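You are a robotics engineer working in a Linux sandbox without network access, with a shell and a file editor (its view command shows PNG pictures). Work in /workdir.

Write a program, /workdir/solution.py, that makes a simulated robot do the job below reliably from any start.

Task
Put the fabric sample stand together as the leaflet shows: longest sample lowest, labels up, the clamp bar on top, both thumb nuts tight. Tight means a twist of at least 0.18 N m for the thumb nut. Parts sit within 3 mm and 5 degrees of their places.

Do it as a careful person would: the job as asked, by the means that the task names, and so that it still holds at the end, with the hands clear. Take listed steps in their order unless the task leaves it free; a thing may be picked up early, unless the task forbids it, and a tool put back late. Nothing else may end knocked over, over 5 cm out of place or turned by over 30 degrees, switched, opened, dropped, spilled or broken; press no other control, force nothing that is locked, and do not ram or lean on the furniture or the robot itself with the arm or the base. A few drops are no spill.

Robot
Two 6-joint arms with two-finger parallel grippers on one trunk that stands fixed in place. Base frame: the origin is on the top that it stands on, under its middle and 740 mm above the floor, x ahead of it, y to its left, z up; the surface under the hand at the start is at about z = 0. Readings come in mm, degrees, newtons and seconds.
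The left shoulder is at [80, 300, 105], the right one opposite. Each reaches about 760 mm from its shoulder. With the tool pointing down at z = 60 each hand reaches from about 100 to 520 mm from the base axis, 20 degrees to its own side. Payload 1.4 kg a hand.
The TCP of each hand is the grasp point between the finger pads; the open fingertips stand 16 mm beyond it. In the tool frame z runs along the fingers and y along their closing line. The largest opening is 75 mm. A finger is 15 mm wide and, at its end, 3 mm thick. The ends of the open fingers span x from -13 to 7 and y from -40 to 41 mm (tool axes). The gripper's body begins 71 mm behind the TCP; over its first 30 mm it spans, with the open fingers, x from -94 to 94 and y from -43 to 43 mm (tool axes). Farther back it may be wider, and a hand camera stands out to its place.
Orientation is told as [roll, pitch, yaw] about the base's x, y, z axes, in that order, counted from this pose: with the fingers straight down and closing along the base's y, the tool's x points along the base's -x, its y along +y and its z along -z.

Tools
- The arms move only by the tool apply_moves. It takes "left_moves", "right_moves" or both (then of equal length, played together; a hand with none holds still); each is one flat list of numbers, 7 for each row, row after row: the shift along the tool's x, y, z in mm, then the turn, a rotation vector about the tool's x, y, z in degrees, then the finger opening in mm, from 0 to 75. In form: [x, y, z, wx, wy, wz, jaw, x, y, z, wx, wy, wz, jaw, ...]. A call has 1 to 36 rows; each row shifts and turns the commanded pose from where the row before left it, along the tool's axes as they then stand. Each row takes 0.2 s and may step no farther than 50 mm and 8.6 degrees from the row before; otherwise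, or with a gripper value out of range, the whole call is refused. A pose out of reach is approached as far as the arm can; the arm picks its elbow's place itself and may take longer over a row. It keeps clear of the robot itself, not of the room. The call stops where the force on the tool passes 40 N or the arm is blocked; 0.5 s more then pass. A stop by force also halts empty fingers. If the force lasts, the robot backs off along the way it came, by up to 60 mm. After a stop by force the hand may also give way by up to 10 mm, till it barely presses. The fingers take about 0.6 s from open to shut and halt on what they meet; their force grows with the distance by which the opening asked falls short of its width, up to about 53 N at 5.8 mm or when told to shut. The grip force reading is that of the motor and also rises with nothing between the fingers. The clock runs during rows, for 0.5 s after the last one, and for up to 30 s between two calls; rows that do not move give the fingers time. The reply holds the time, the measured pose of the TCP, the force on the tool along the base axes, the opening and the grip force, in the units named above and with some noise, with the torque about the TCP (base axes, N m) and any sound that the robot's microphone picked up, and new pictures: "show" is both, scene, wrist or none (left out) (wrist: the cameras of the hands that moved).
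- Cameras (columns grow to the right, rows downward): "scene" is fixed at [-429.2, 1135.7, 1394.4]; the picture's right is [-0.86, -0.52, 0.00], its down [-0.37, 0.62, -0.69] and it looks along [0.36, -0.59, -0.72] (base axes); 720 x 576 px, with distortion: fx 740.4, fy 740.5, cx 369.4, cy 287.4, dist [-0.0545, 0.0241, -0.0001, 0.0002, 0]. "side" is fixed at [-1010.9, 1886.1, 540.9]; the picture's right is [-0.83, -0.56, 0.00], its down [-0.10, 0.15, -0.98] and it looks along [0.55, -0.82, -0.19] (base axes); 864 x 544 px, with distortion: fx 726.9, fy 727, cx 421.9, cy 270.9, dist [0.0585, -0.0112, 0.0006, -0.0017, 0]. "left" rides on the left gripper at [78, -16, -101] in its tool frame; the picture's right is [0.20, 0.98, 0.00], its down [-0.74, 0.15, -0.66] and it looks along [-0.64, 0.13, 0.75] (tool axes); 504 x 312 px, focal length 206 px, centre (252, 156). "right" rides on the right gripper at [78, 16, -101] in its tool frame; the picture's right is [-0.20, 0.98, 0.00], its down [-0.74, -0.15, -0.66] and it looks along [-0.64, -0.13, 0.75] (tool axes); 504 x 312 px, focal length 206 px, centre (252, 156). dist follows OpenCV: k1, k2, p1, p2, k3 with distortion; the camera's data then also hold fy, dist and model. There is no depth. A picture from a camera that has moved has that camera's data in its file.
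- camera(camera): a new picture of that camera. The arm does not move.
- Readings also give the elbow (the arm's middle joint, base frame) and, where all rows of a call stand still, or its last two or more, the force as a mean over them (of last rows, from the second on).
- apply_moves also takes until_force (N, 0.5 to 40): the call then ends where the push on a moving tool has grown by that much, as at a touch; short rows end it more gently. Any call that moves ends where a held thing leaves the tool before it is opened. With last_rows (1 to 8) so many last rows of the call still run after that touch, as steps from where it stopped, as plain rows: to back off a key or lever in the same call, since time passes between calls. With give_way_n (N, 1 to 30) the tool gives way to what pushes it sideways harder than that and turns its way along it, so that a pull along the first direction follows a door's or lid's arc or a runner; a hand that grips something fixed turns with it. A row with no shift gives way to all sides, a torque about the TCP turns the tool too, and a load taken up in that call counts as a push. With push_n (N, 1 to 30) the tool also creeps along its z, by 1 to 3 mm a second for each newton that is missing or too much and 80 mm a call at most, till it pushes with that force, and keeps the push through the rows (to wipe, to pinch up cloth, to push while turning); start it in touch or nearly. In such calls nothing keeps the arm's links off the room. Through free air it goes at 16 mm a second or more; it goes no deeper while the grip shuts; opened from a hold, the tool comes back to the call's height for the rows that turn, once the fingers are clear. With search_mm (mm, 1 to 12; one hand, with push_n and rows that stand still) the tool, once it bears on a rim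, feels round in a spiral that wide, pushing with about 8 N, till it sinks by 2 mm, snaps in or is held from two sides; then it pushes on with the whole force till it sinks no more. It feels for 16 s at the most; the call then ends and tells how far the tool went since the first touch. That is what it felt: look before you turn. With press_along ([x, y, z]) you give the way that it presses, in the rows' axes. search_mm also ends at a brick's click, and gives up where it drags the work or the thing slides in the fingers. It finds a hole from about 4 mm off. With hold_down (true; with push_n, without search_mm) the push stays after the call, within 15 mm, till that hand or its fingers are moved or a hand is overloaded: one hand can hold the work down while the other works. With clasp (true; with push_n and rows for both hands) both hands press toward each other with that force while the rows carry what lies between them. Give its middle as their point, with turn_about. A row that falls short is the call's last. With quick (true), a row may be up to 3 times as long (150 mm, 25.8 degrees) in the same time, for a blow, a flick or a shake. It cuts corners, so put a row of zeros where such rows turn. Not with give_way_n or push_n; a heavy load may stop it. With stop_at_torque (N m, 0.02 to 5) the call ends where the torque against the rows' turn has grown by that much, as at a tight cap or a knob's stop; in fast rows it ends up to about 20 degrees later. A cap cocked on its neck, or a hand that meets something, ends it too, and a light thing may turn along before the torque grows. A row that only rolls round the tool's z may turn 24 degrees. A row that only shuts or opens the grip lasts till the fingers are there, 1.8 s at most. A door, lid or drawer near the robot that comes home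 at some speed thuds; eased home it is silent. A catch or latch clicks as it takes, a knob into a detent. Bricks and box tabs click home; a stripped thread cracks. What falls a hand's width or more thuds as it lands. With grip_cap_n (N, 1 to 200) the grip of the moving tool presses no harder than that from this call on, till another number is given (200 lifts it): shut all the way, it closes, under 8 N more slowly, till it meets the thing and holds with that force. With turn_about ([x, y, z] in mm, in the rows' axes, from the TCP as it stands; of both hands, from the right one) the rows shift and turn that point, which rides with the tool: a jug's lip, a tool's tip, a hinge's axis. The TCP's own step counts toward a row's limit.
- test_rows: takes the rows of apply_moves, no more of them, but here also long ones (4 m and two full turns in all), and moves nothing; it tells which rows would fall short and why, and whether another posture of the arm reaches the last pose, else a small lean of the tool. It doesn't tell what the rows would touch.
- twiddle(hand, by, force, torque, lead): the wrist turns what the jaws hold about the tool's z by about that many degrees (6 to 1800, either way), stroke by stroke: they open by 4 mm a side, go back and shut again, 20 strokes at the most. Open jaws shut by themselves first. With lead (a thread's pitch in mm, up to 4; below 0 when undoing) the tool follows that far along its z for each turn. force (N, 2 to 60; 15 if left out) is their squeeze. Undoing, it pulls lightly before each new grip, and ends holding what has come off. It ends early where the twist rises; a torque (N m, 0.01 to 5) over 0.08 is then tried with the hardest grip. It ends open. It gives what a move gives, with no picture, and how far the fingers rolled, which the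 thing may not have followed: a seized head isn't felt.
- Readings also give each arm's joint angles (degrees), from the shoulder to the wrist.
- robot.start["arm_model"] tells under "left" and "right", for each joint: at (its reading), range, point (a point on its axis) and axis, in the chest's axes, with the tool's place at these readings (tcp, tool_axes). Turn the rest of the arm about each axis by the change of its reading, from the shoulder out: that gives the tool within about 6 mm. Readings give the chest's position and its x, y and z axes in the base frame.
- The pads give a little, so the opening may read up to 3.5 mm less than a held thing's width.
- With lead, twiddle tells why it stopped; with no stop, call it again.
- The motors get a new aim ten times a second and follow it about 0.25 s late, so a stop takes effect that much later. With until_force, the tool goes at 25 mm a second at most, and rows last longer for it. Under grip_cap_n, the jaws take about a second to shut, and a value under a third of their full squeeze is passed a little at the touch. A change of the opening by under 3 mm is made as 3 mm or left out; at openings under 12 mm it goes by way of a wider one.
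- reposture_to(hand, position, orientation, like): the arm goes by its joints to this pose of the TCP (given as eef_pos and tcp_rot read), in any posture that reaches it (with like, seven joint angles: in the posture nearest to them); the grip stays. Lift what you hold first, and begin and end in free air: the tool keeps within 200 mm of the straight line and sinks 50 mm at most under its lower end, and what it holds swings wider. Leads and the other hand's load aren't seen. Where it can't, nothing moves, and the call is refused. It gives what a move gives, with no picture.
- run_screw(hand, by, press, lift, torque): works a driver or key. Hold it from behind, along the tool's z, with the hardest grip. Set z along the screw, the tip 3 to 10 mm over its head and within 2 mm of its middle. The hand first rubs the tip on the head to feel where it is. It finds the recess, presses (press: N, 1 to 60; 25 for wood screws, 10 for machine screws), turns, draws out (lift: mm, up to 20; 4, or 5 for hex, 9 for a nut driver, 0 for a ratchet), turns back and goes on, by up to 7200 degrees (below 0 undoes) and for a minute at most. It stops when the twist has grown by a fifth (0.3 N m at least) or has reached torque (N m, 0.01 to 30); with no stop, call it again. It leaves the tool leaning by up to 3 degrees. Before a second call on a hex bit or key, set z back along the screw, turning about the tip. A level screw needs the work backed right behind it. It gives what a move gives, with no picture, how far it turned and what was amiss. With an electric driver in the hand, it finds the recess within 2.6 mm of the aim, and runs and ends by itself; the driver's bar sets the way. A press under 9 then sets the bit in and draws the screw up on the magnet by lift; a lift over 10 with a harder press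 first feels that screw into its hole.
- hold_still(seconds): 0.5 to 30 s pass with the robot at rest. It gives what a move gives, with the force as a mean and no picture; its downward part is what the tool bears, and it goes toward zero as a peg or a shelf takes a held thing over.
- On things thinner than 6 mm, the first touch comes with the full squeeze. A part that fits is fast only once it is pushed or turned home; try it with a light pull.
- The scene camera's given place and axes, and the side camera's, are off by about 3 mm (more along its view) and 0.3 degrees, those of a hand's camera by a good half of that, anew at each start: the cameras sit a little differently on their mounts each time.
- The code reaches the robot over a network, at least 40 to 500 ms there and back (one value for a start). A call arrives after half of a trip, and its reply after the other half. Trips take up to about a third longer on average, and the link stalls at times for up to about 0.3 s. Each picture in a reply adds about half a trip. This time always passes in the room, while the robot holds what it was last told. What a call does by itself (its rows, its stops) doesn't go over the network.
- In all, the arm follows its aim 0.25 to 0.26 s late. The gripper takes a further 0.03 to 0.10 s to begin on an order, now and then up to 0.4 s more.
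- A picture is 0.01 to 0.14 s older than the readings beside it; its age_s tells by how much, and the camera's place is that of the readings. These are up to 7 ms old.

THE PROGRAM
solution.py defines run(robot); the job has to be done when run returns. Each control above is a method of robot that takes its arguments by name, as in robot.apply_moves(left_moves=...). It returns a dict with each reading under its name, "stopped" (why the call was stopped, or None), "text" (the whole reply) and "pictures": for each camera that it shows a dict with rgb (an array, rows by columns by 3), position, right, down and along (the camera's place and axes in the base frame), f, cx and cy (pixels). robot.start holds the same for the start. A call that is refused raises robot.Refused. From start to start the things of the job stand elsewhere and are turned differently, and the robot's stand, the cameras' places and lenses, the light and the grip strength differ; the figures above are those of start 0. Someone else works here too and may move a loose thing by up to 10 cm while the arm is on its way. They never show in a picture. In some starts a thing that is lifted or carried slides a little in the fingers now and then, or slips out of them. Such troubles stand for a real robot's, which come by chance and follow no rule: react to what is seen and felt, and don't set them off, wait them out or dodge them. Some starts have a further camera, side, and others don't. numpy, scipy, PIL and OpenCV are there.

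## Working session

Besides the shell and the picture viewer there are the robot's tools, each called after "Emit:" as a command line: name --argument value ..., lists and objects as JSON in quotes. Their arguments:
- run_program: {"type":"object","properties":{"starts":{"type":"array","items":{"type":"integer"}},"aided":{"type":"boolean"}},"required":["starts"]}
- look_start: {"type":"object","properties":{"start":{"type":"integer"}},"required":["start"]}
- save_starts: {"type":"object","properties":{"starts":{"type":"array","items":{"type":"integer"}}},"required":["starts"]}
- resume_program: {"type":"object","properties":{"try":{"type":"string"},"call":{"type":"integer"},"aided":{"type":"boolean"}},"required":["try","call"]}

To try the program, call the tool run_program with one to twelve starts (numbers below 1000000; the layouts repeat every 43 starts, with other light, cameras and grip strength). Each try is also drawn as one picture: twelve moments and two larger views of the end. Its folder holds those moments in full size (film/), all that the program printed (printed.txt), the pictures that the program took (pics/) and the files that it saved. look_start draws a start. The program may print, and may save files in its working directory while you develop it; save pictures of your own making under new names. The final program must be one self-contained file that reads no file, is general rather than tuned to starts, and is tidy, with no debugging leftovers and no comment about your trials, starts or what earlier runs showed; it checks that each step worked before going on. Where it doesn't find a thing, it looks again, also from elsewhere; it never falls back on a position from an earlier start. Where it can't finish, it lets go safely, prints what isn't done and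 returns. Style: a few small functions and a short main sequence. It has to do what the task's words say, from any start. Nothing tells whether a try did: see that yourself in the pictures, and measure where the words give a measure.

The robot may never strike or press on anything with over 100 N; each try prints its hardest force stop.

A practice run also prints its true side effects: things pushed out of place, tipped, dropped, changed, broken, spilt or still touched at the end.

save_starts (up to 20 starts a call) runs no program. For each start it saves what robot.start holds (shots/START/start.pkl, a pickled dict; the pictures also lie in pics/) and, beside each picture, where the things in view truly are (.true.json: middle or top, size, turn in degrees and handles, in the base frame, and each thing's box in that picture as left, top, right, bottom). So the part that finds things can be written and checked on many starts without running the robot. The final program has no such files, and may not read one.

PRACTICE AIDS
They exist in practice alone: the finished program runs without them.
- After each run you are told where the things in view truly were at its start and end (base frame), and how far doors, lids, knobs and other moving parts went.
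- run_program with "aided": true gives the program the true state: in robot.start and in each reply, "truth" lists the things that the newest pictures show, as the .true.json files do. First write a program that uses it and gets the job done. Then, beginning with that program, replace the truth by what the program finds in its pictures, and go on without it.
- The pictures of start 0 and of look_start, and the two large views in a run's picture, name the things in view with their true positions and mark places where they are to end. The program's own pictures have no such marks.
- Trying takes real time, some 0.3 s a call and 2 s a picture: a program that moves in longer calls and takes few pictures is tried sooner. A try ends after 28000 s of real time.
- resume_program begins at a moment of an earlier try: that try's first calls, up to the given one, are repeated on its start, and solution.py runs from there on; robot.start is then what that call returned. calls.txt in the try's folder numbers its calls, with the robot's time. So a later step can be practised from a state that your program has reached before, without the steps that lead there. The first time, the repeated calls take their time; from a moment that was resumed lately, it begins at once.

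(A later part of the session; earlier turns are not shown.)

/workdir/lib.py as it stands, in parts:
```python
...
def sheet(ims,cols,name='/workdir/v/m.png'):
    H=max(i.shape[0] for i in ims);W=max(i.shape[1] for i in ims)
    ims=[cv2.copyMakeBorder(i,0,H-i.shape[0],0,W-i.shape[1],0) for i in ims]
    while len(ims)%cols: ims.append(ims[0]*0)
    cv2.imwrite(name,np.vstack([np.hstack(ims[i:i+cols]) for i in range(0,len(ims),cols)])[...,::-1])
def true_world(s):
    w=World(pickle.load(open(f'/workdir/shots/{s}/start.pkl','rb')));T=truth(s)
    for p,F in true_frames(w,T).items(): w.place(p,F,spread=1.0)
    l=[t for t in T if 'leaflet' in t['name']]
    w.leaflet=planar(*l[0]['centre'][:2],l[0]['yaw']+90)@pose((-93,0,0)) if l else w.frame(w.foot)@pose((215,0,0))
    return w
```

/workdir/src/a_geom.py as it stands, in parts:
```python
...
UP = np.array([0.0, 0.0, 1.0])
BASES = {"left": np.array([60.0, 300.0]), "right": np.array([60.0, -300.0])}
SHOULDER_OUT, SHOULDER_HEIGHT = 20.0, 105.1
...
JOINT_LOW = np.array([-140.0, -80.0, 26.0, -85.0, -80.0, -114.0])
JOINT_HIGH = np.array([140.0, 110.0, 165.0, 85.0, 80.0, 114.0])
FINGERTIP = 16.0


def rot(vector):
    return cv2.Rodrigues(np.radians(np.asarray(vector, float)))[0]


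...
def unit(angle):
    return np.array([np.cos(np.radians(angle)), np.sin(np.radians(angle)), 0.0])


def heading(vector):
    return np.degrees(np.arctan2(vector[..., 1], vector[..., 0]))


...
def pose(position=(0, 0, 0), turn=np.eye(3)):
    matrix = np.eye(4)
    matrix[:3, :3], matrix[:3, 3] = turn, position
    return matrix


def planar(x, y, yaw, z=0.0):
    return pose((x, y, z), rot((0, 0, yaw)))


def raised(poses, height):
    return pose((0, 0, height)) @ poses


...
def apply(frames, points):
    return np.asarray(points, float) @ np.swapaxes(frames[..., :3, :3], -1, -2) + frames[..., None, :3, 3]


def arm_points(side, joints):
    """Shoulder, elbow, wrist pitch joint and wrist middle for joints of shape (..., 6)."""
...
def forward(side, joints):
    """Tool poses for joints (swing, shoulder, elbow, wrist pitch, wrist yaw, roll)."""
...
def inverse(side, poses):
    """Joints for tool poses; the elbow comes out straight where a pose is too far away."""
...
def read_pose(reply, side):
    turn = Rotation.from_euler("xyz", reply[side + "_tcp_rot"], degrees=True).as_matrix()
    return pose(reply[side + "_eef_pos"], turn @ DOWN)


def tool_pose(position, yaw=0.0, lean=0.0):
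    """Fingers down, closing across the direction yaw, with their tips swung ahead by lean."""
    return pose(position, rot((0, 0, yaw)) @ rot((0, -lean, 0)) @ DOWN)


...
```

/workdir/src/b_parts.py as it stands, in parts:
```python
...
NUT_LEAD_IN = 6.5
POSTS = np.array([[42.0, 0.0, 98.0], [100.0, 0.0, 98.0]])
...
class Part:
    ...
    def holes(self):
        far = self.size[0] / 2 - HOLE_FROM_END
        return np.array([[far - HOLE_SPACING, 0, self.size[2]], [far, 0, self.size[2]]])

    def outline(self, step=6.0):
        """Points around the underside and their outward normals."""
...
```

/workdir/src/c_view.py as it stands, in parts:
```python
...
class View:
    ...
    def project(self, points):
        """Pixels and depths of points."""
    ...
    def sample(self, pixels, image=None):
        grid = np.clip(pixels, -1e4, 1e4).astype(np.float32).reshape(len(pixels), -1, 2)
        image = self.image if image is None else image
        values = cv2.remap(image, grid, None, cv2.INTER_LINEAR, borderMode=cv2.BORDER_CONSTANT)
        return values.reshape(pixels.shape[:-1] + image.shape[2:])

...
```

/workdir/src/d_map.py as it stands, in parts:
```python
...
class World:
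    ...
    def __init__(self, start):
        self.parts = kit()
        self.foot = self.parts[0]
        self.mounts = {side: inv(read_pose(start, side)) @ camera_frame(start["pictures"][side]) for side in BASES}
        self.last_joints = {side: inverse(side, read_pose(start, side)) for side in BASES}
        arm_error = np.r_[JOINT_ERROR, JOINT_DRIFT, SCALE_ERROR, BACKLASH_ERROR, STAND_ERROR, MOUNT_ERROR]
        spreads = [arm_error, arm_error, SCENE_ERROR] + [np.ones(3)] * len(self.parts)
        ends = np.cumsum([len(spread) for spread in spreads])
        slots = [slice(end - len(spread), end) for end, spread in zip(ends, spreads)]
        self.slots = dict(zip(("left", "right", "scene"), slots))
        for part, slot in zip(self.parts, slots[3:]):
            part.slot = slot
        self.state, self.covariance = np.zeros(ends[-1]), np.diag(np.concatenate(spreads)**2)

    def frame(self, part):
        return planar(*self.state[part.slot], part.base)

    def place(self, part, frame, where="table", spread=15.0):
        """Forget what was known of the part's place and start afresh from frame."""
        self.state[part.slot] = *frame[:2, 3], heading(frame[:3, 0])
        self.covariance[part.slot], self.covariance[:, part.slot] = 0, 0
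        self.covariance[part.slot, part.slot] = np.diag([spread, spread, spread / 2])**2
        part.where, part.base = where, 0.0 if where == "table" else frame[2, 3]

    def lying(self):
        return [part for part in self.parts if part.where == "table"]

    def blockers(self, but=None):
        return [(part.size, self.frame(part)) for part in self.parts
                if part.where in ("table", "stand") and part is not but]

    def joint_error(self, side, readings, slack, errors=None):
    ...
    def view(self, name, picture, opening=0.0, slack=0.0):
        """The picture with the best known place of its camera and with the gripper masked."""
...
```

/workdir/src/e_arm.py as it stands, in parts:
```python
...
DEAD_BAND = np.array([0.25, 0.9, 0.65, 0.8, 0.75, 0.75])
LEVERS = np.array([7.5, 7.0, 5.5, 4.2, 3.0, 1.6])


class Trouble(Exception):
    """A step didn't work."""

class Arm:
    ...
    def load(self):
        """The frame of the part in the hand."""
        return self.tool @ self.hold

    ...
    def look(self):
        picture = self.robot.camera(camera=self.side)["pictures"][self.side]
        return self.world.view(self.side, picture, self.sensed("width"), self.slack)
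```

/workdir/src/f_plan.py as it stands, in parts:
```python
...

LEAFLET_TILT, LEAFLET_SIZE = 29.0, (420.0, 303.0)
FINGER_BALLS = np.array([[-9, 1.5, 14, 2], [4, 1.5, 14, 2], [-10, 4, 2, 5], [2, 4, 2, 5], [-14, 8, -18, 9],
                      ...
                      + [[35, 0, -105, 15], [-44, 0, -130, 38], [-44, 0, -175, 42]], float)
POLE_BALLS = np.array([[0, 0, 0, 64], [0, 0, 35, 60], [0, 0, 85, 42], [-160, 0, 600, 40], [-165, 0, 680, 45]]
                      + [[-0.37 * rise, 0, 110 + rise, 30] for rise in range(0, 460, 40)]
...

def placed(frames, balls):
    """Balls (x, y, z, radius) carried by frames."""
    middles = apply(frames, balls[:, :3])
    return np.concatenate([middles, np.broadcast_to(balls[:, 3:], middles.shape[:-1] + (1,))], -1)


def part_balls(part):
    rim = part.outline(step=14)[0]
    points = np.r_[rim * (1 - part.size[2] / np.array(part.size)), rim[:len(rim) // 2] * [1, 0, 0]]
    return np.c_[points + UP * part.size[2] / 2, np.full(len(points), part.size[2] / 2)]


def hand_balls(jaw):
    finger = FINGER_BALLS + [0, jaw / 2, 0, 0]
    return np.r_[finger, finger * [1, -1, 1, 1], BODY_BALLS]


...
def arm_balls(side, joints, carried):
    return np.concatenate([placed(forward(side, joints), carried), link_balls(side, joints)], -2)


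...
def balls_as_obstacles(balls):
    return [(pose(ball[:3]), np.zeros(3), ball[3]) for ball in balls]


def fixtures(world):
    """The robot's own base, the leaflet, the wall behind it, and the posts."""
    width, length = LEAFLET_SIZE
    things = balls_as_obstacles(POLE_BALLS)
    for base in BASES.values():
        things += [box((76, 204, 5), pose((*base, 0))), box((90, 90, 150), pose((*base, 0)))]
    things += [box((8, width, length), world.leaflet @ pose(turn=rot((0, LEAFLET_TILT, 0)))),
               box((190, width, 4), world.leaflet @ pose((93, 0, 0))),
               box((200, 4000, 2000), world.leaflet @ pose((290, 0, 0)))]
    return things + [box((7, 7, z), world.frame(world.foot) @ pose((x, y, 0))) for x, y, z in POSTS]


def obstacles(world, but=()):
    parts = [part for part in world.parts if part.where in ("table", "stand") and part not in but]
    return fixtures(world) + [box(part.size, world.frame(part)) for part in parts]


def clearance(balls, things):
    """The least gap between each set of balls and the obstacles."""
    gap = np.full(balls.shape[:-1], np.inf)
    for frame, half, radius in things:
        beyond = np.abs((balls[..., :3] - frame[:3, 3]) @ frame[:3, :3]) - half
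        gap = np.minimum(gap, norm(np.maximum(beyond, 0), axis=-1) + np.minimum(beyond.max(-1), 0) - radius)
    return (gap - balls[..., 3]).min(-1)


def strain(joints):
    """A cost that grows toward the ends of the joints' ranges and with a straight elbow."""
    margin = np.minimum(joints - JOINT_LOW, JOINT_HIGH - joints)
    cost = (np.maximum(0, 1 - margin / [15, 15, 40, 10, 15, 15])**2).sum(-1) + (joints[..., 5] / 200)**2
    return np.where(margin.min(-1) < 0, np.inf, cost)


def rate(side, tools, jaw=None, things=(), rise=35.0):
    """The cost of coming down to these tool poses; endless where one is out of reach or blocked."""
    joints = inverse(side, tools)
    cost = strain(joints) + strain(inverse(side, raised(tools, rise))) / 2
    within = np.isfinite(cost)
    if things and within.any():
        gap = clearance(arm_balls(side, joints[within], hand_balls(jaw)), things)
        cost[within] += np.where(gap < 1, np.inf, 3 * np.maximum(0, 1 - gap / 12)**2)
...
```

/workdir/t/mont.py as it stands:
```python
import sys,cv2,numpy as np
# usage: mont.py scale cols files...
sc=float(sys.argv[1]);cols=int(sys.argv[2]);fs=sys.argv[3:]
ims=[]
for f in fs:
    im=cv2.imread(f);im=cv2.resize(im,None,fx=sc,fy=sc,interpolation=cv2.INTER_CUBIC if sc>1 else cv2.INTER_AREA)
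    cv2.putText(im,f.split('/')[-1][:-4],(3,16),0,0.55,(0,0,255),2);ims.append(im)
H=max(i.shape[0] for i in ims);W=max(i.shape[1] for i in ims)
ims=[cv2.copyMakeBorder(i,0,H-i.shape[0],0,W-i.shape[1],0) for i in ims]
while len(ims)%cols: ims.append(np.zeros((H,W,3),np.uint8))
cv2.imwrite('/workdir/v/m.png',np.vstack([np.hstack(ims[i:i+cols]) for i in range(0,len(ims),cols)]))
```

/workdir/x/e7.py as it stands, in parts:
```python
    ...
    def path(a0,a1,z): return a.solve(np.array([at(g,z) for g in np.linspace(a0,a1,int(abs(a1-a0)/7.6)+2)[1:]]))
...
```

View /workdir/v/m.png

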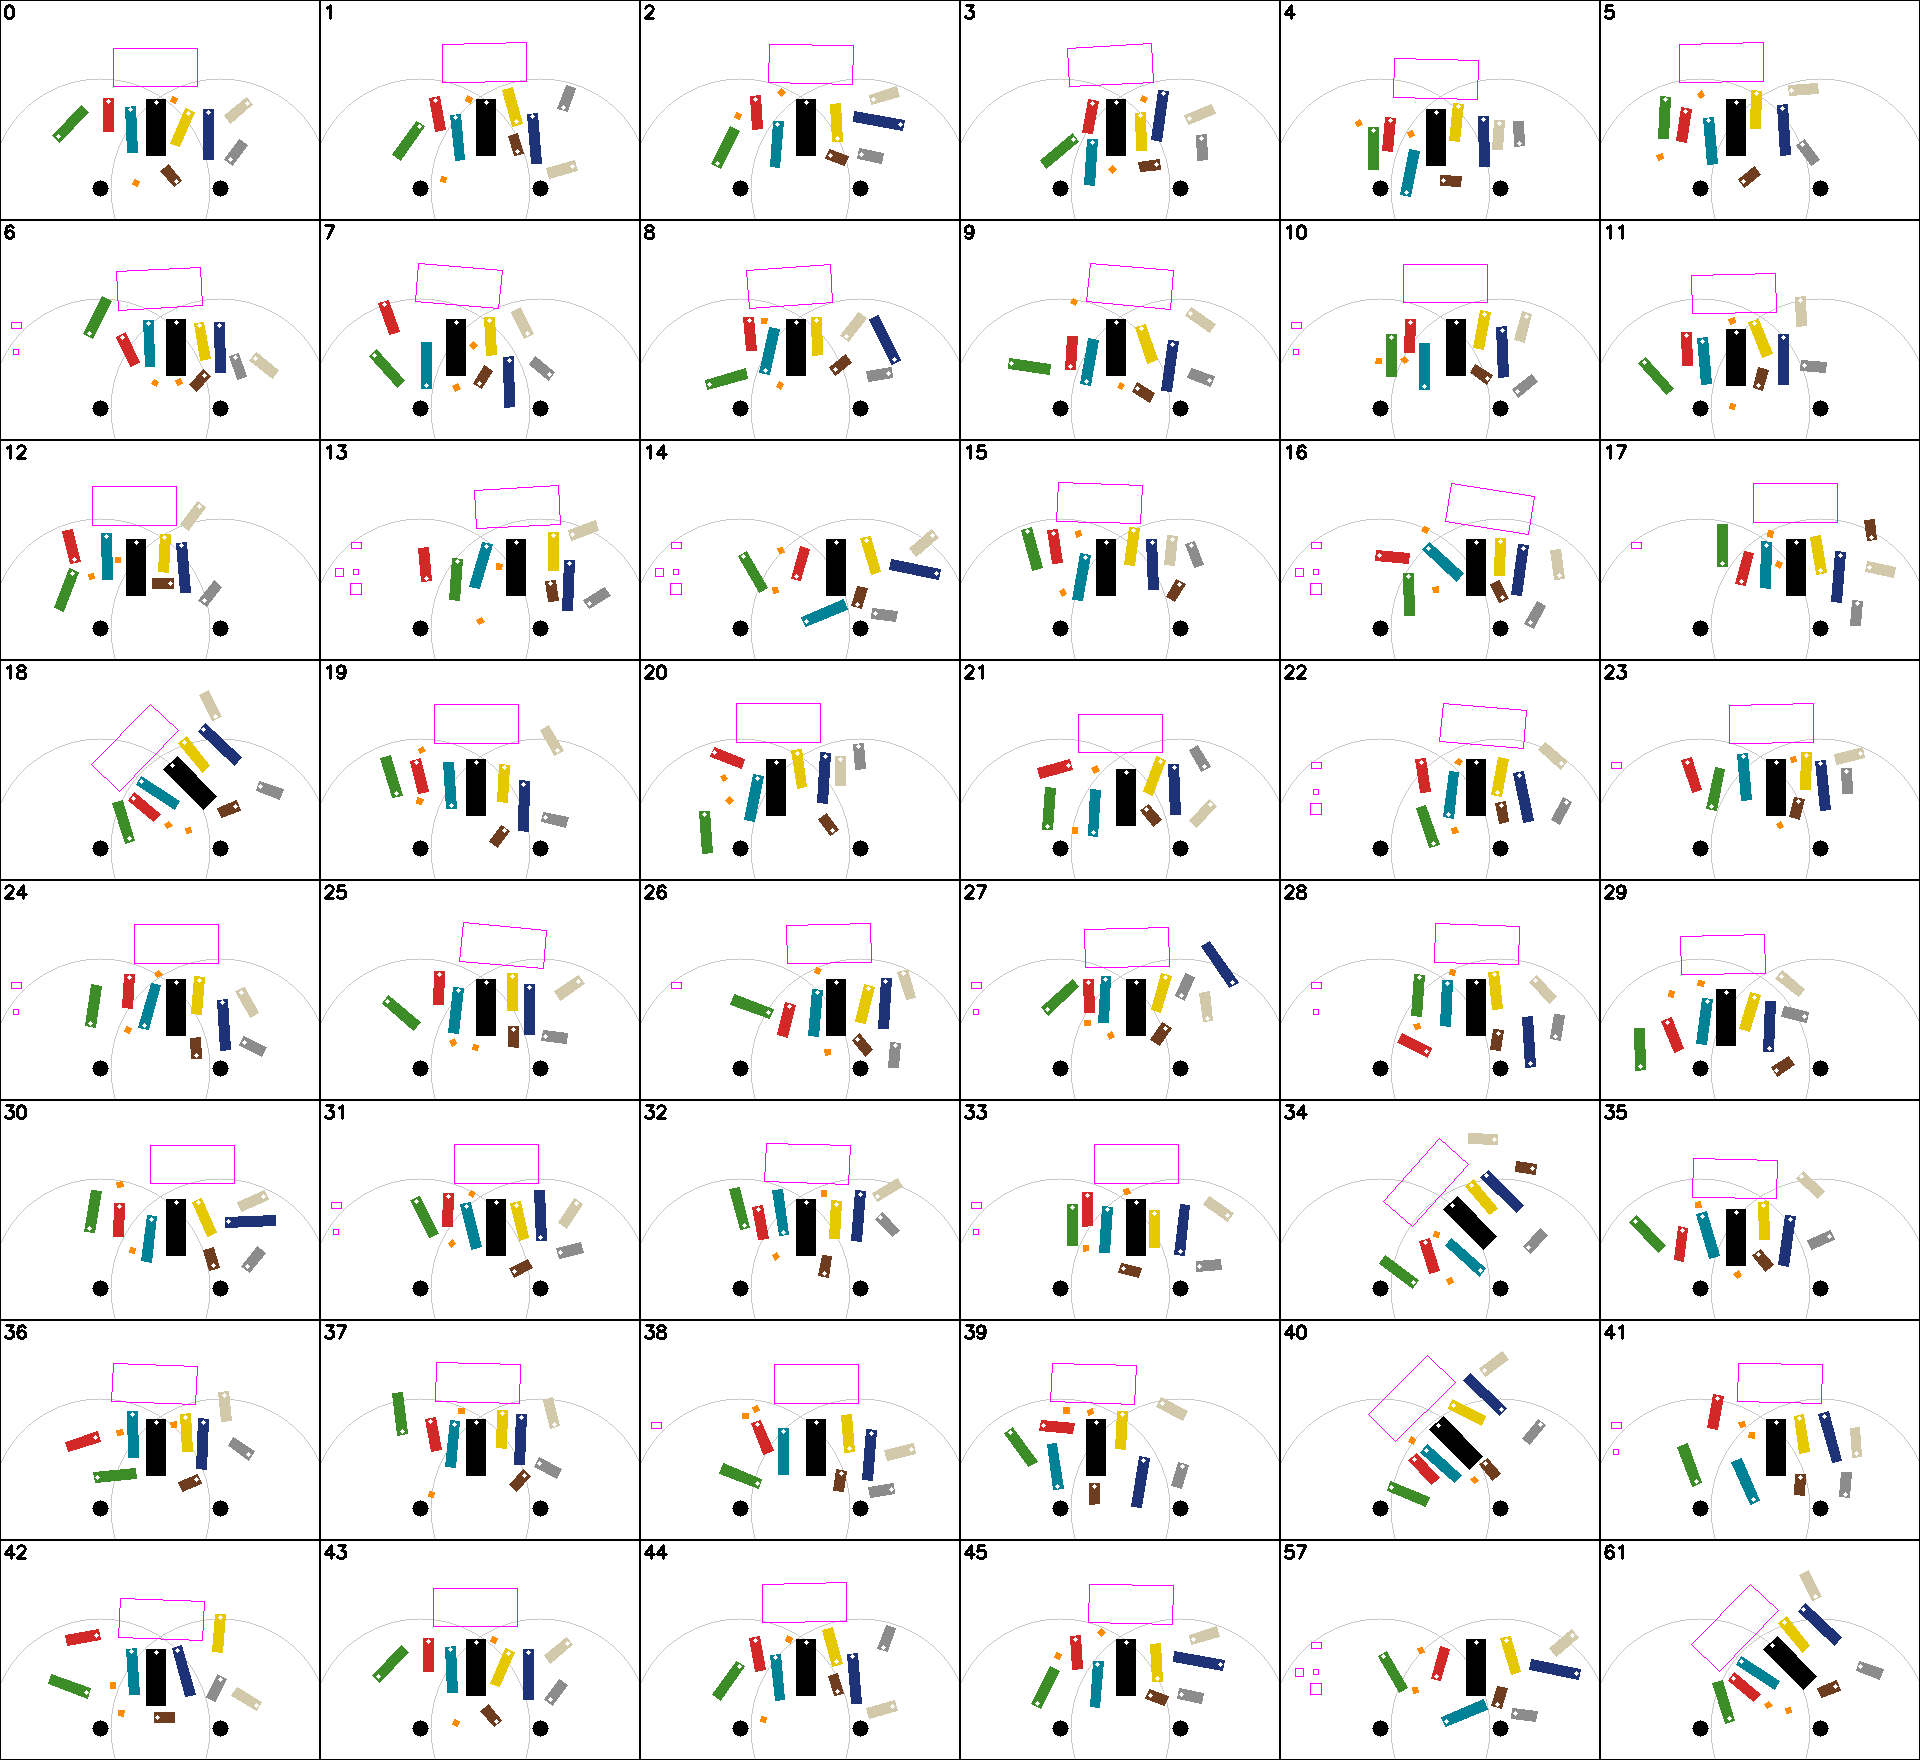

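```bash
cd /workdir && cat v/pl23.txt; python3 t/mont.py 0.55 4 shots/14/pics/*scene.png shots/57/pics/*scene.png shots/18/pics/*scene.png shots/34/pics/*scene.png shots/40/pics/*scene.png shots/61/pics/*scene.png shots/22/pics/*scene.png shots/12/pics/*scene.png shots/19/pics/*scene.png shots/7/pics/*scene.png shots/13/pics/*scene.png shots/28/pics/*scene.png
```

```text
23 -80 na:r0.5 te:r0.9 gr:l2.8>r0.3 ye:r0.2 re:l1.8 be:r0.4 gr:r0.2 cl:r0.8 fi:r0.4 se:r0.2 13
24 -80 na:r0.5 te:r2.4 gr:l2.8>r0.3 ye:r0.2 re:l1.8 be:r0.3 gr:r3.4>r0.5 cl:r1.0 fi:r0.2 se:l0.3 33
25 -30 na:r0.6 te:l0.9 gr:l0.9 ye:r0.3 re:l0.8 be:r0.4 gr:r3.0 cl:r0.9 fi:r0.2 se:r0.1 1
26 -180 na:r0.4 te:r0.7 gr:l2.9>r0.2 ye:r0.2 re:r0.3 be:r0.2 gr:r0.6 cl:r2.5 fi:r0.4 se:r0.2 10
27 -80 na:r4.8>r0.9 te:r0.9 gr:l2.9>r0.3 ye:r0.2 re:l1.8 be:r3.3>r0.5 gr:r3.3>r0.5 cl:r0.8 fi:r0.2 se:r0.1 33
28 -180 na:r2.4 te:r0.4 gr:r1.6 ye:r0.8 re:l2.9>r0.2 be:r0.3 gr:r3.3>r0.4 cl:r3.0>r0.3 fi:r0.1 se:r0.2 30
29 170 na:l3.0 te:l0.4 gr:l0.9 ye:l0.2 re:l0.3 be:r2.8>l0.2 gr:l0.8 cl:l2.6 fi:l0.1 se:l0.0 11
30 -80 na:r2.2 te:r0.5 gr:l2.8>r0.3 ye:r0.2 re:l1.9 be:r0.3 gr:r3.3>r0.5 cl:r3.0>r0.3 fi:r0.2 se:l0.3 26
31 -80 na:r3.7>r0.7 te:r0.5 gr:l1.8 ye:r0.2 re:l1.8 be:r0.2 gr:r3.3>r0.5 cl:r1.2 fi:r0.2 se:l0.3 19
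32 -30 na:r0.6 te:l3.0>r0.5 gr:l2.9>r0.4 ye:r0.3 re:l0.8 be:r3.7>l0.9 gr:r0.5 cl:r0.9 fi:r0.2 se:r0.2 28
33 -80 na:r3.5>r0.7 te:r0.5 gr:l2.1 ye:r2.6 re:l1.8 be:r0.6 gr:r3.4>r0.5 cl:r0.4 fi:r0.2 se:l1.8 18
34 -152 na:r0.6 te:l3.2>r0.4 gr:l3.9>r0.3 ye:r0.2 re:r0.2 be:NONE[805, -216, -91] gr:r3.2>r0.4 cl:NONE[661, -429, -98] fi:r0.3 se:r0.1 40
35 120 na:l0.9 te:l0.4 gr:l0.3 ye:l0.3 re:l0.3 be:r3.1 gr:l2.5 cl:l0.5 fi:l0.3 se:l0.1 2
36 20 na:r0.8 te:l0.7 gr:r1.0 ye:r0.7 re:l0.6 be:r0.7 gr:r3.1 cl:l0.5 fi:l0.3 se:r0.2 1
37 20 na:r0.8 te:l0.5 gr:l3.3>r0.7 ye:r0.7 re:l0.4 be:r2.9>l0.3 gr:r1.2 cl:l0.5 fi:l0.3 se:r2.8 20
```

View /workdir/v/m.png

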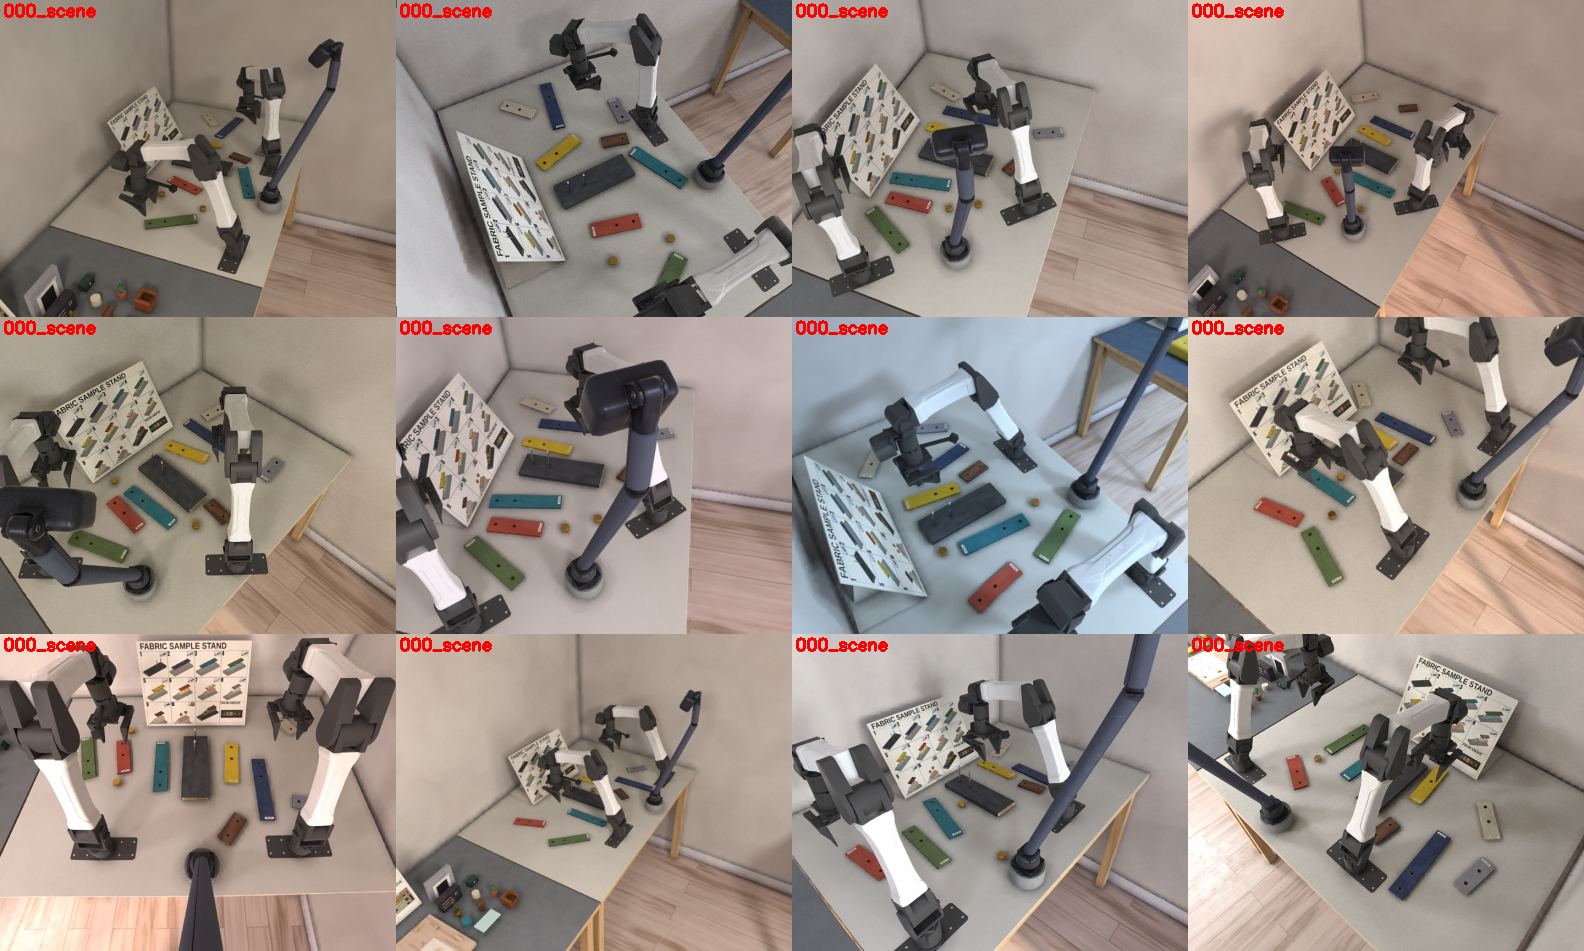

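```bash
cd /workdir && cat > t/rect.py <<'E'
import sys;sys.path.insert(0,'/workdir')
from lib import *
ims=[]
for s in map(int,sys.argv[1:]):
    w=true_world(s);st=pickle.load(open(f'/workdir/shots/{s}/start.pkl','rb'));v=w.view('scene',st['pictures']['scene'])
    xs=np.arange(600,-700,-4.);ys=np.arange(1000,-1000,-4.)
    g=np.stack(np.meshgrid(xs,ys,[0],indexing='ij'),-1)[:,:,0]
    F=w.frame(w.foot)
    im=(np.clip(v.sample(v.project(apply(F,g))[0]),0,1)**.5*255).astype(np.uint8)
    for k in range(0,500,25): im[::4,k]=(255,0,0) if k==250 else (0,0,255)
    for k in range(0,325,25): im[k,::4]=(255,0,0) if k==150 else (0,0,255)
    cv2.putText(im,str(s),(3,18),0,0.6,(255,255,0),2)
    ims.append(im)
sheet(ims,3)
E
python3 t/rect.py 0 7 14 29 34 19 13 20 40 24 35 5
```

```text
(no output)
```

View /workdir/v/m.png

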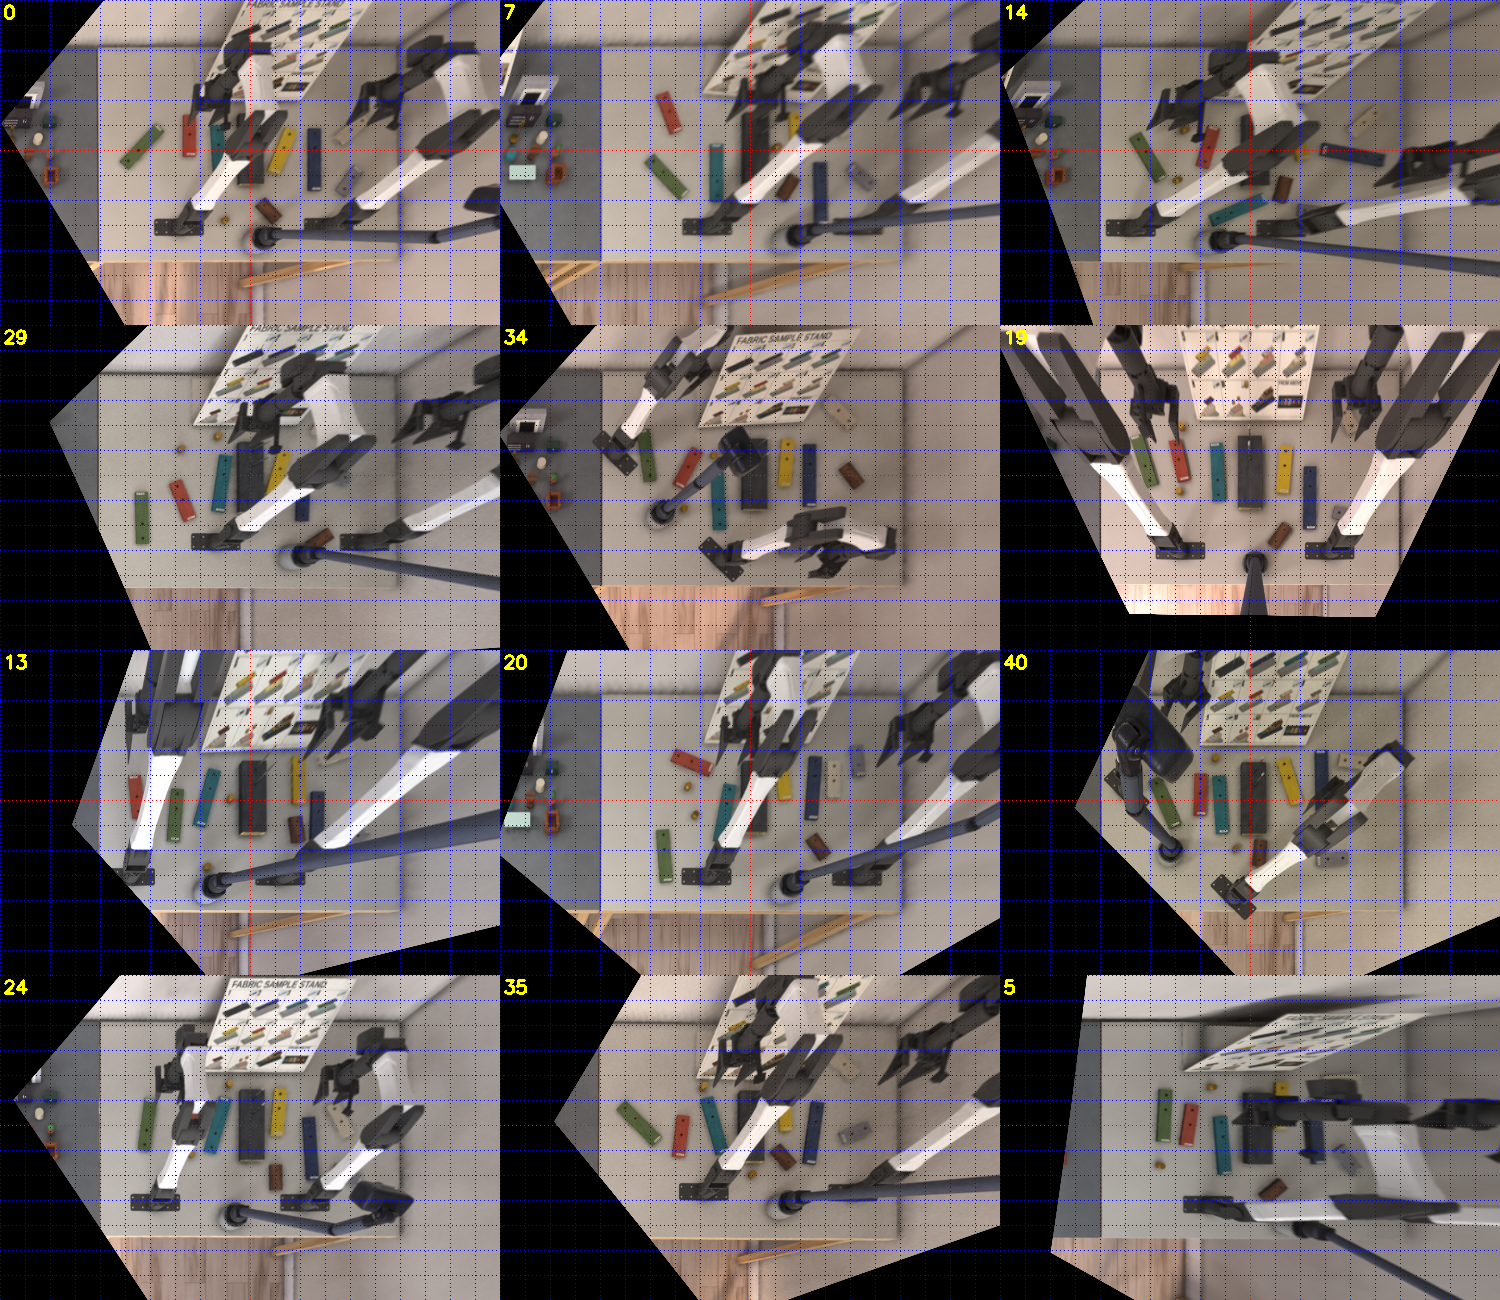

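```bash
cd /workdir && cat v/pl23.txt | tail -5
python3 - <<'E'
import re
p='/workdir/src/d_map.py';s=open(p).read()
s=s.replace('''        self.last_joints = {side: inverse(side, read_pose(start, side)) for side in BASES}
''','''        self.postures = {side: inverse(side, read_pose(start, side)) for side in BASES}
        self.last_joints = dict(self.postures)
        self.bench = self.leaflet = None
''')
s=s.replace('''    def frame(self, part):
        return planar(*self.state[part.slot], part.base)
''','''    def frame(self, part):
        frame = planar(*self.state[part.slot], part.base)
        return self.frame(self.foot) @ frame if part.where == "stand" else frame
''')
s=s.replace('''        self.state[part.slot] = *frame[:2, 3], heading(frame[:3, 0])
''','''        if where == "stand":
            frame = inv(self.frame(self.foot)) @ frame
        self.state[part.slot] = *frame[:2, 3], heading(frame[:3, 0])
''')
s=s.replace('''    def lying(self):
        return [part for part in self.parts if part.where == "table"]

    def blockers(self, but=None):
        return [(part.size, self.frame(part)) for part in self.parts
                if part.where in ("table", "stand") and part is not but]
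''','''    def on(self, *places):
        return [part for part in self.parts if part.where in places]

    def blockers(self, but=None):
        return [(part.size, self.frame(part)) for part in self.on("table", "stand") if part is not but]
''')
open(p,'w').write(s)
E
git mv 2>/dev/null; mv src/f_plan.py src/e_plan.py; mv src/e_arm.py src/f_arm.py; ls src; grep -n "lying" -r src x/common.py lib.py
```

```text
34 -152 na:r0.6 te:l3.2>r0.4 gr:l3.9>r0.3 ye:r0.2 re:r0.2 be:NONE[805, -216, -91] gr:r3.2>r0.4 cl:NONE[661, -429, -98] fi:r0.3 se:r0.1 40
35 120 na:l0.9 te:l0.4 gr:l0.3 ye:l0.3 re:l0.3 be:r3.1 gr:l2.5 cl:l0.5 fi:l0.3 se:l0.1 2
36 20 na:r0.8 te:l0.7 gr:r1.0 ye:r0.7 re:l0.6 be:r0.7 gr:r3.1 cl:l0.5 fi:l0.3 se:r0.2 1
37 20 na:r0.8 te:l0.5 gr:l3.3>r0.7 ye:r0.7 re:l0.4 be:r2.9>l0.3 gr:r1.2 cl:l0.5 fi:l0.3 se:r2.8 20
38 -80 na:r0.5 te:r0.6 gr:l3.1>r0.3 ye:r3.3>r0.5 re:l1.9 be:r0.3 gr:r3.1>r0.2 cl:r0.9 fi:l2.0 se:l0.3 29
a_geom.py
b_parts.py
c_view.py
d_map.py
e_plan.py
f_arm.py
x/common.py:11:    near=[p for p in w.lying() if norm(w.frame(p)[:3,3]-v.camera[:3,3])<480]
```

```bash
cd /workdir && python3 - <<'E'
p='/workdir/src/e_plan.py';s=open(p).read()
head=s[:s.index('def fixtures(world):')]
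head=head.replace('''POLE_BALLS =''','''TABLE_SIZE, WALL_BEHIND, WALL_RIGHT = (860.0, 1200.0), 415.0, 595.0
PARKED = np.array([0.0, -18.0, 118.0, 62.0, 0.0, 0.0])
WHOLE_HAND = np.array([[0, 0, -25, 52], [-44, 0, -100, 70], [65, 0, -101, 36], [-44, 0, -175, 45]], float)
POLE_BALLS =''',1)
rest='''def fixtures(world):
    """The robot's own base and, once they are known, the walls and the leaflet."""
    things = balls_as_obstacles(POLE_BALLS)
    for base in BASES.values():
        things += [box((76, 204, 5), pose((*base, 0))), box((90, 90, 150), pose((*base, 0)))]
    if world.bench is not None:
        things += [box((200, 4000, 2000), world.bench @ pose((WALL_BEHIND + 100, 0, -100))),
                   box((4000, 200, 2000), world.bench @ pose((0, -WALL_RIGHT - 100, -100)))]
        things += [box((7, 7, z), world.frame(world.foot) @ pose((x, y, 0))) for x, y, z in POSTS]
    if world.leaflet is not None:
        things += [box((8, *LEAFLET_SIZE), world.leaflet @ pose(turn=rot((0, LEAFLET_TILT, 0)))),
                   box((190, LEAFLET_SIZE[0], 4), world.leaflet @ pose((93, 0, 0)))]
    return things


def obstacles(world, side=None, but=(), postures=None):
    """What the arm on this side has to keep clear of, with the other arm parked or as postures has it."""
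    things = fixtures(world)
    for other in set(BASES) - {side} if side else ():
        things += balls_as_obstacles(arm_balls(other, postures[other] if postures else PARKED, WHOLE_HAND))
    return things + [box(part.size, world.frame(part)) for part in world.on("table", "stand") if part not in but]


def clearance(balls, things):
    """The least gap between each set of balls and the obstacles, up to ROOM."""
    middles, gap = balls[..., :3].reshape(-1, 3), np.full(balls[..., 0].size, np.inf)
    for frame, half, radius in things:
        reach = np.abs(frame[:3, :3]) @ half + radius + balls[..., 3].max() + ROOM
        near = np.flatnonzero(np.abs(middles[:, 0] - frame[0, 3]) < reach[0])
        near = near[(np.abs(middles[near, 1:] - frame[1:3, 3]) < reach[1:]).all(1)]
        beyond = np.abs((middles[near] - frame[:3, 3]) @ frame[:3, :3]) - half
        gap[near] = np.minimum(gap[near], norm(np.maximum(beyond, 0), axis=1) + np.minimum(beyond.max(1), 0) - radius)
    return np.minimum((gap.reshape(balls.shape[:-1]) - balls[..., 3]).min(-1), ROOM)


def strain(joints):
    """A cost that grows toward the ends of the joints' ranges and with a straight elbow."""
    margin = np.minimum(joints - JOINT_LOW, JOINT_HIGH - joints)
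    cost = (np.maximum(0, 1 - margin / [15, 15, 40, 10, 15, 15])**2).sum(-1) + (joints[..., 5] / 200)**2
    return np.where(margin.min(-1) < 0, np.inf, cost)


def rate(side, tools, jaw=None, things=(), rise=20.0):
    """The cost of coming down to these tool poses; endless where one is out of reach or blocked."""
    joints = inverse(side, tools)
    cost = strain(joints) + strain(inverse(side, raised(tools, rise))) / 2
    within = np.isfinite(cost)
    if things and within.any():
        gap = clearance(arm_balls(side, joints[within], hand_balls(jaw)), things)
        cost[within] += np.where(gap < 1, np.inf, 3 * np.maximum(0, 1 - gap / 12)**2)
    return cost


def lifted(side, joints, height):
    """Joints with the tool that much higher: straight up as far as is easy, the rest by the shoulder."""
    tool = forward(side, joints)
    rises = np.linspace(0, height, 9)
    straight = inverse(side, np.array([raised(tool, rise) for rise in rises]))
    best = np.argmin(np.minimum(strain(straight), 9) - rises / 60)
    lever = norm(tool[:2, 3] - BASES[side]) - SHOULDER_OUT
    return (straight[best] if best else joints) - SHOULDER * np.degrees((height - rises[best]) / lever)


def route(world, side, start, goal, carried):
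    """Joint values that lead from start to goal with the most room, or None."""
    things = obstacles(world, side, postures=world.postures) + [TABLE]
    leave, arrive = (lifted(side, joints, max(0, CRUISE - forward(side, joints)[2, 3])) for joints in (start, goal))
    paths = [[start, goal], [start, leave, arrive, goal]]
    for reach, (height, lean) in product((200, 290, 380), ((160, 12), (230, 30))):
        hub = inverse(side, tool_pose((*(BASES[side] + [reach, 0]), height), 0, lean))
        first, second = (np.r_[end[0], hub[1:5], end[5]] for end in (start, goal))
        paths += [[start, leave, (first + second) / 2, arrive, goal], [start, leave, first, second, arrive, goal],
                  [start, leave, first, np.r_[first[:5], 0], np.r_[second[:5], 0], second, arrive, goal]]
    costs = []
    for path in paths:
        joints = np.concatenate([np.linspace(here, there, int(norm((there - here) * LEVERS) / 20) + 2)
                                 for here, there in zip(path, path[1:])])
        gap = clearance(arm_balls(side, joints, carried), things)
        blocked = gap.min() < min(3, gap[0] - 2, gap[-1] - 2)
        costs.append(np.inf if blocked else len(joints) + 20 * ((1 - gap / ROOM)**2).sum())
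        if gap.min() >= min(gap[0], gap[-1]) - 1 and (gap < ROOM).sum() < 8:
            return path[1:]
    return paths[np.argmin(costs)][1:] if np.isfinite(min(costs)) else None


# ---------------------------------------------------------------- grasps and plans

LEANS = (0, 8, 15, 20, 24, 28, 33, 38)


@dataclass
class Plan:
    """Which arm takes a part how, and whether it mounts it, lays it down or drags it at the target."""
    cost: float
    action: str
    side: str
    grasp: np.ndarray
    target: np.ndarray


def opening(part):
    return part.size[1] + 18


def grasps(part):
    """Tool poses in the part's frame, with their costs for carrying it and for mounting it."""
    if part.kind == "nut":
        yaws, leans = np.array(list(product(range(0, 360, 15), LEANS))).T
        tools = [tool_pose(unit(yaw) * lean / 20, yaw, lean) for yaw, lean in zip(yaws, leans)]
        return np.array(tools) @ TIP, 0 * leans, (leans / 60)**2
    reach = part.size[0] / 2 - 12
    alongs = np.linspace(-reach, reach, int(reach / 6) + 1)
    yaws, alongs, leans = np.array(list(product((0, 180), alongs, LEANS))).T
    tools = [tool_pose((along, 0, 0), yaw, lean) for yaw, along, lean in zip(yaws, alongs, leans)]
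    past_hole = alongs * np.cos(np.radians(yaws)) - part.holes[0, 0]
    mounting = (past_hole / 45)**2 + ((leans - 18) / 20)**2
    return np.array(tools) @ TIP, (alongs / 70)**2 + (leans / 60)**2, mounting


def seats(world, part):
    """The frames that are right for the part on the stand, in the foot's frame."""
    mounted = world.on("stand")
    if part.kind == "nut":
        post = POSTS[-1 - sum(other.kind == "nut" for other in mounted)]
        return np.array([planar(*post[:2], yaw, post[2] - NUT_LEAD_IN) for yaw in range(0, 360, 15)])
    height = world.foot.size[2] + 0.6 + sum(other.size[2] for other in mounted)
    along = POSTS[1, 0] - part.holes[1, 0]
    return np.array([planar(along, 0, yaw, height) for yaw in ((0, 180) if part.kind == "bar" else (0,))])


def mounting_costs(world, part, side, tools):
    """For each grasp the cost of mounting the part with it, and the seat that suits it best."""
    frames = seats(world, part)
    things = obstacles(world, side, but=[part, world.foot] + world.on("stand"))
    seated = world.frame(world.foot) @ frames[:, None] @ tools
    over_posts = raised(seated, POSTS[0, 2] + 15 - frames[0, 2, 3])
    cost = 2 * rate(side, over_posts, rise=8)
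    if part.kind != "nut":
        cost += rate(side, seated, opening(part), things, rise=0) / 2
    return cost.min(0), frames[cost.argmin(0)]


def free_spots(world, part):
    """Frames on the table where the part would lie clear of everything."""
    yaws = range(0, 360, 20) if part.kind != "nut" else (0,)
    spots = np.array([planar(*spot) for spot in product(range(140, 520, 25), range(-475, 500, 25), yaws)])
    corners = apply(spots, np.array(list(product((-0.5, 0.5), (-0.5, 0.5), (0,)))) * part.size)
    on_table = (np.abs(apply(inv(world.bench), corners)[..., :2]) < np.array(TABLE_SIZE) / 2 - 50).all((1, 2))
    spots, things = spots[on_table & (corners[..., 0].min(-1) > 60)], obstacles(world, but=[part])
    spots = spots[clearance(placed(spots, np.array([[0, 0, 4, part.size[1] / 2]])), things) > 10]
    return spots[clearance(placed(spots, part_balls(part)), things) > 14]


def transfers(world, part, tools, pick, mount):
    """Plans that lay the part on a free spot from which it can be mounted."""
    spots, things = free_spots(world, part), {side: obstacles(world, side, but=[part]) for side in BASES}

    def cheapest(costs, check_room):
        best = {side: np.argsort(costs[side])[:14] for side in BASES}
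        totals = np.hstack([costs[side][best[side]] + rate(side, spots[:, None] @ tools[best[side]], opening(part),
                                                           things[side] if check_room else ()) for side in BASES])
        choices = [(side, tools[index]) for side in BASES for index in best[side]]
        return totals.min(1), [choices[k] for k in totals.argmin(1)]

    if len(spots):
        spots = spots[np.argsort(cheapest(pick, False)[0] + np.minimum(cheapest(mount, False)[0], 20))[:250]]
        (laying, choices), taking = cheapest(pick, True), cheapest(mount, True)[0]
        for spot, cost, choice in zip(spots, 2.5 + laying + np.minimum(taking, 20), choices):
            yield Plan(cost, "lay", *choice, spot)


def drags(world, part):
    """Plans that press the shut fingers on the part and draw it toward an arm."""
    frame = world.frame(part)
    inset = 1 - np.array([24, 24, 0]) / part.size
    for side, point in product(BASES, apply(frame, part.outline(step=30)[0] * inset + UP * part.size[2])):
        things, outward = obstacles(world, side, but=[part]), point - [*BASES[side], point[2]]
        tools = np.array([tool_pose(point, heading(outward), lean) @ planar(0, 0, roll) @ TIP
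                          for lean, roll in product((15, 25, 35, 42, 48, 54), (0, -90, 90))])
        cost = rate(side, tools, 0, things + [TABLE], rise=0) + np.arange(len(tools)) / 30
        for way in np.arange(30, norm(outward) - 380, 30):
            shift = pose(-way * outward / norm(outward))
            if not np.isfinite(cost.min()) or clearance(placed(shift @ frame, part_balls(part)), things) < 8:
                break
            total = cost + rate(side, shift @ tools, 0, things + [TABLE])
            yield Plan(9 + total.min() + (norm(outward) - way - 380) / 40, "drag", side,
                       inv(frame) @ tools[total.argmin()], shift @ frame)


def plan_for(world, part):
    """The best plan that mounts the part or brings it nearer to that, or None."""
    tools, carrying, mounting = grasps(part)
    plans, pick, mount = [], {}, {}
    for side in BASES:
        pick[side] = carrying + rate(side, world.frame(part) @ tools, opening(part), obstacles(world, side, [part]))
        cost, seat = mounting_costs(world, part, side, tools)
        total, mount[side] = pick[side] + cost + mounting, carrying + cost + mounting
        plans.append(Plan(total.min(), "mount", side, tools[total.argmin()], seat[total.argmin()]))
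    if min(plan.cost for plan in plans) > 3.5:
        plans += transfers(world, part, tools, pick, mount)
    if min(plan.cost for plan in plans) > 9 and part.kind != "nut":
        plans += drags(world, part)
    best = min(plans, key=lambda plan: plan.cost)
    return best if np.isfinite(best.cost) else None
'''
head=head.replace('''def placed(frames, balls):''','''def placed(frames, balls):''')
head=head.replace('''LEAFLET_TILT, LEAFLET_SIZE''','''ROOM, CRUISE = 30.0, 140.0
TABLE = (pose((0, 0, -100)), np.array([2000.0, 2000.0, 100.0]), 0.0)
LEAFLET_TILT, LEAFLET_SIZE''',1)
open(p,'w').write(head+rest)
p='/workdir/src/a_geom.py';s=open(p).read()
s=s.replace('''FINGERTIP = 16.0
''','''LEVERS = np.array([7.5, 7.0, 5.5, 4.2, 3.0, 1.6])
SHOULDER = np.eye(6)[1]
FINGERTIP = 16.0
TIP = np.array([[1, 0, 0, 0], [0, 1, 0, 0], [0, 0, 1, -FINGERTIP], [0, 0, 0, 1]])
''')
open(p,'w').write(s)
p='/workdir/lib.py';s=open(p).read()
s=s.replace("    return w\n","    w.bench=w.frame(w.foot)\n    return w\n")
open(p,'w').write(s)
E
cat > t/pl.py <<'E'
import sys;sys.path.insert(0,'/workdir')
from lib import *
for s in map(int,sys.argv[1:]) if sys.argv[1:] else range(43):
    w=true_world(s);out=[];t0=time.time()
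    for p in w.parts[1:]:
        o=''
        for k in range(4):
            pl=plan_for(w,p)
            if pl is None: o+='NONE'+str(np.int32(w.state[p.slot]).tolist());break
            o+=f'{pl.side[0]}{pl.cost:.1f}'+dict(mount='',lay='>',drag='~')[pl.action]
            if pl.action=='mount': break
            w.place(p,pl.target)
        w.place(p,w.frame(w.foot)@seats(w,p)[0],'stand');out.append(p.name[:2]+':'+o)
    print(s,int(w.state[w.foot.slot][1]),' '.join(out),round(time.time()-t0),flush=True)
E
python3 -c "
from lib import *
print(forward('left',PARKED), arm_points('left',PARKED))"; timeout 500 python3 t/pl.py 0 12 18 22 34 40 29
```

```text
[[ -0.95   0.     0.31 282.52]
 [  0.     1.     0.   300.  ]
 [ -0.31   0.    -0.95 130.63]
 [  0.     0.     0.     1.  ]] [[ 80.   300.   105.1 ]
 [ -1.58 300.   356.18]
 [250.11 300.   372.76]
 [272.98 300.   302.39]]
0 20 na:r0.9 te:l0.5 gr:l2.0 ye:l0.5 re:l0.3 be:r0.7 gr:r3.0>l0.4 cl:l0.6 fi:r0.3 se:r0.2 4
12 120 na:l1.3 te:l0.4 gr:l0.4 ye:l0.3 re:l3.3>l0.4 be:r5.8>l0.2 gr:r2.9>l0.2 cl:l0.3 fi:l0.2 se:l0.1 8
18 -152 na:r1.0 te:r0.3 gr:l3.0>r0.2 ye:r0.2 re:r0.1 be:r11.6~r3.3>r0.4 gr:r1.9 cl:r0.7 fi:l0.5 se:r0.1 7
22 -180 na:r0.5 te:l3.3>r0.3 gr:l2.9>r0.2 ye:r3.2>r0.4 re:r0.5 be:r10.5~r0.8 gr:r0.2 cl:r1.3 fi:r0.2 se:r0.4 7
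34 -152 na:r0.6 te:l3.2>r0.4 gr:l3.9>r0.3 ye:r0.2 re:r0.2 be:r15.0~r1.2 gr:r3.2>r0.4 cl:r10.4~r0.5 fi:r0.3 se:r0.1 11
40 -81 na:r4.1>r0.8 te:r0.3 gr:r0.3 ye:r0.4 re:r0.2 be:r12.0~r3.3>r0.4 gr:r0.2 cl:r0.8 fi:l0.3 se:r0.3 7
29 170 na:l3.0 te:l0.4 gr:l0.9 ye:l0.2 re:l0.3 be:r2.8>l0.2 gr:l0.8 cl:l2.6 fi:l0.1 se:l0.0 3
```

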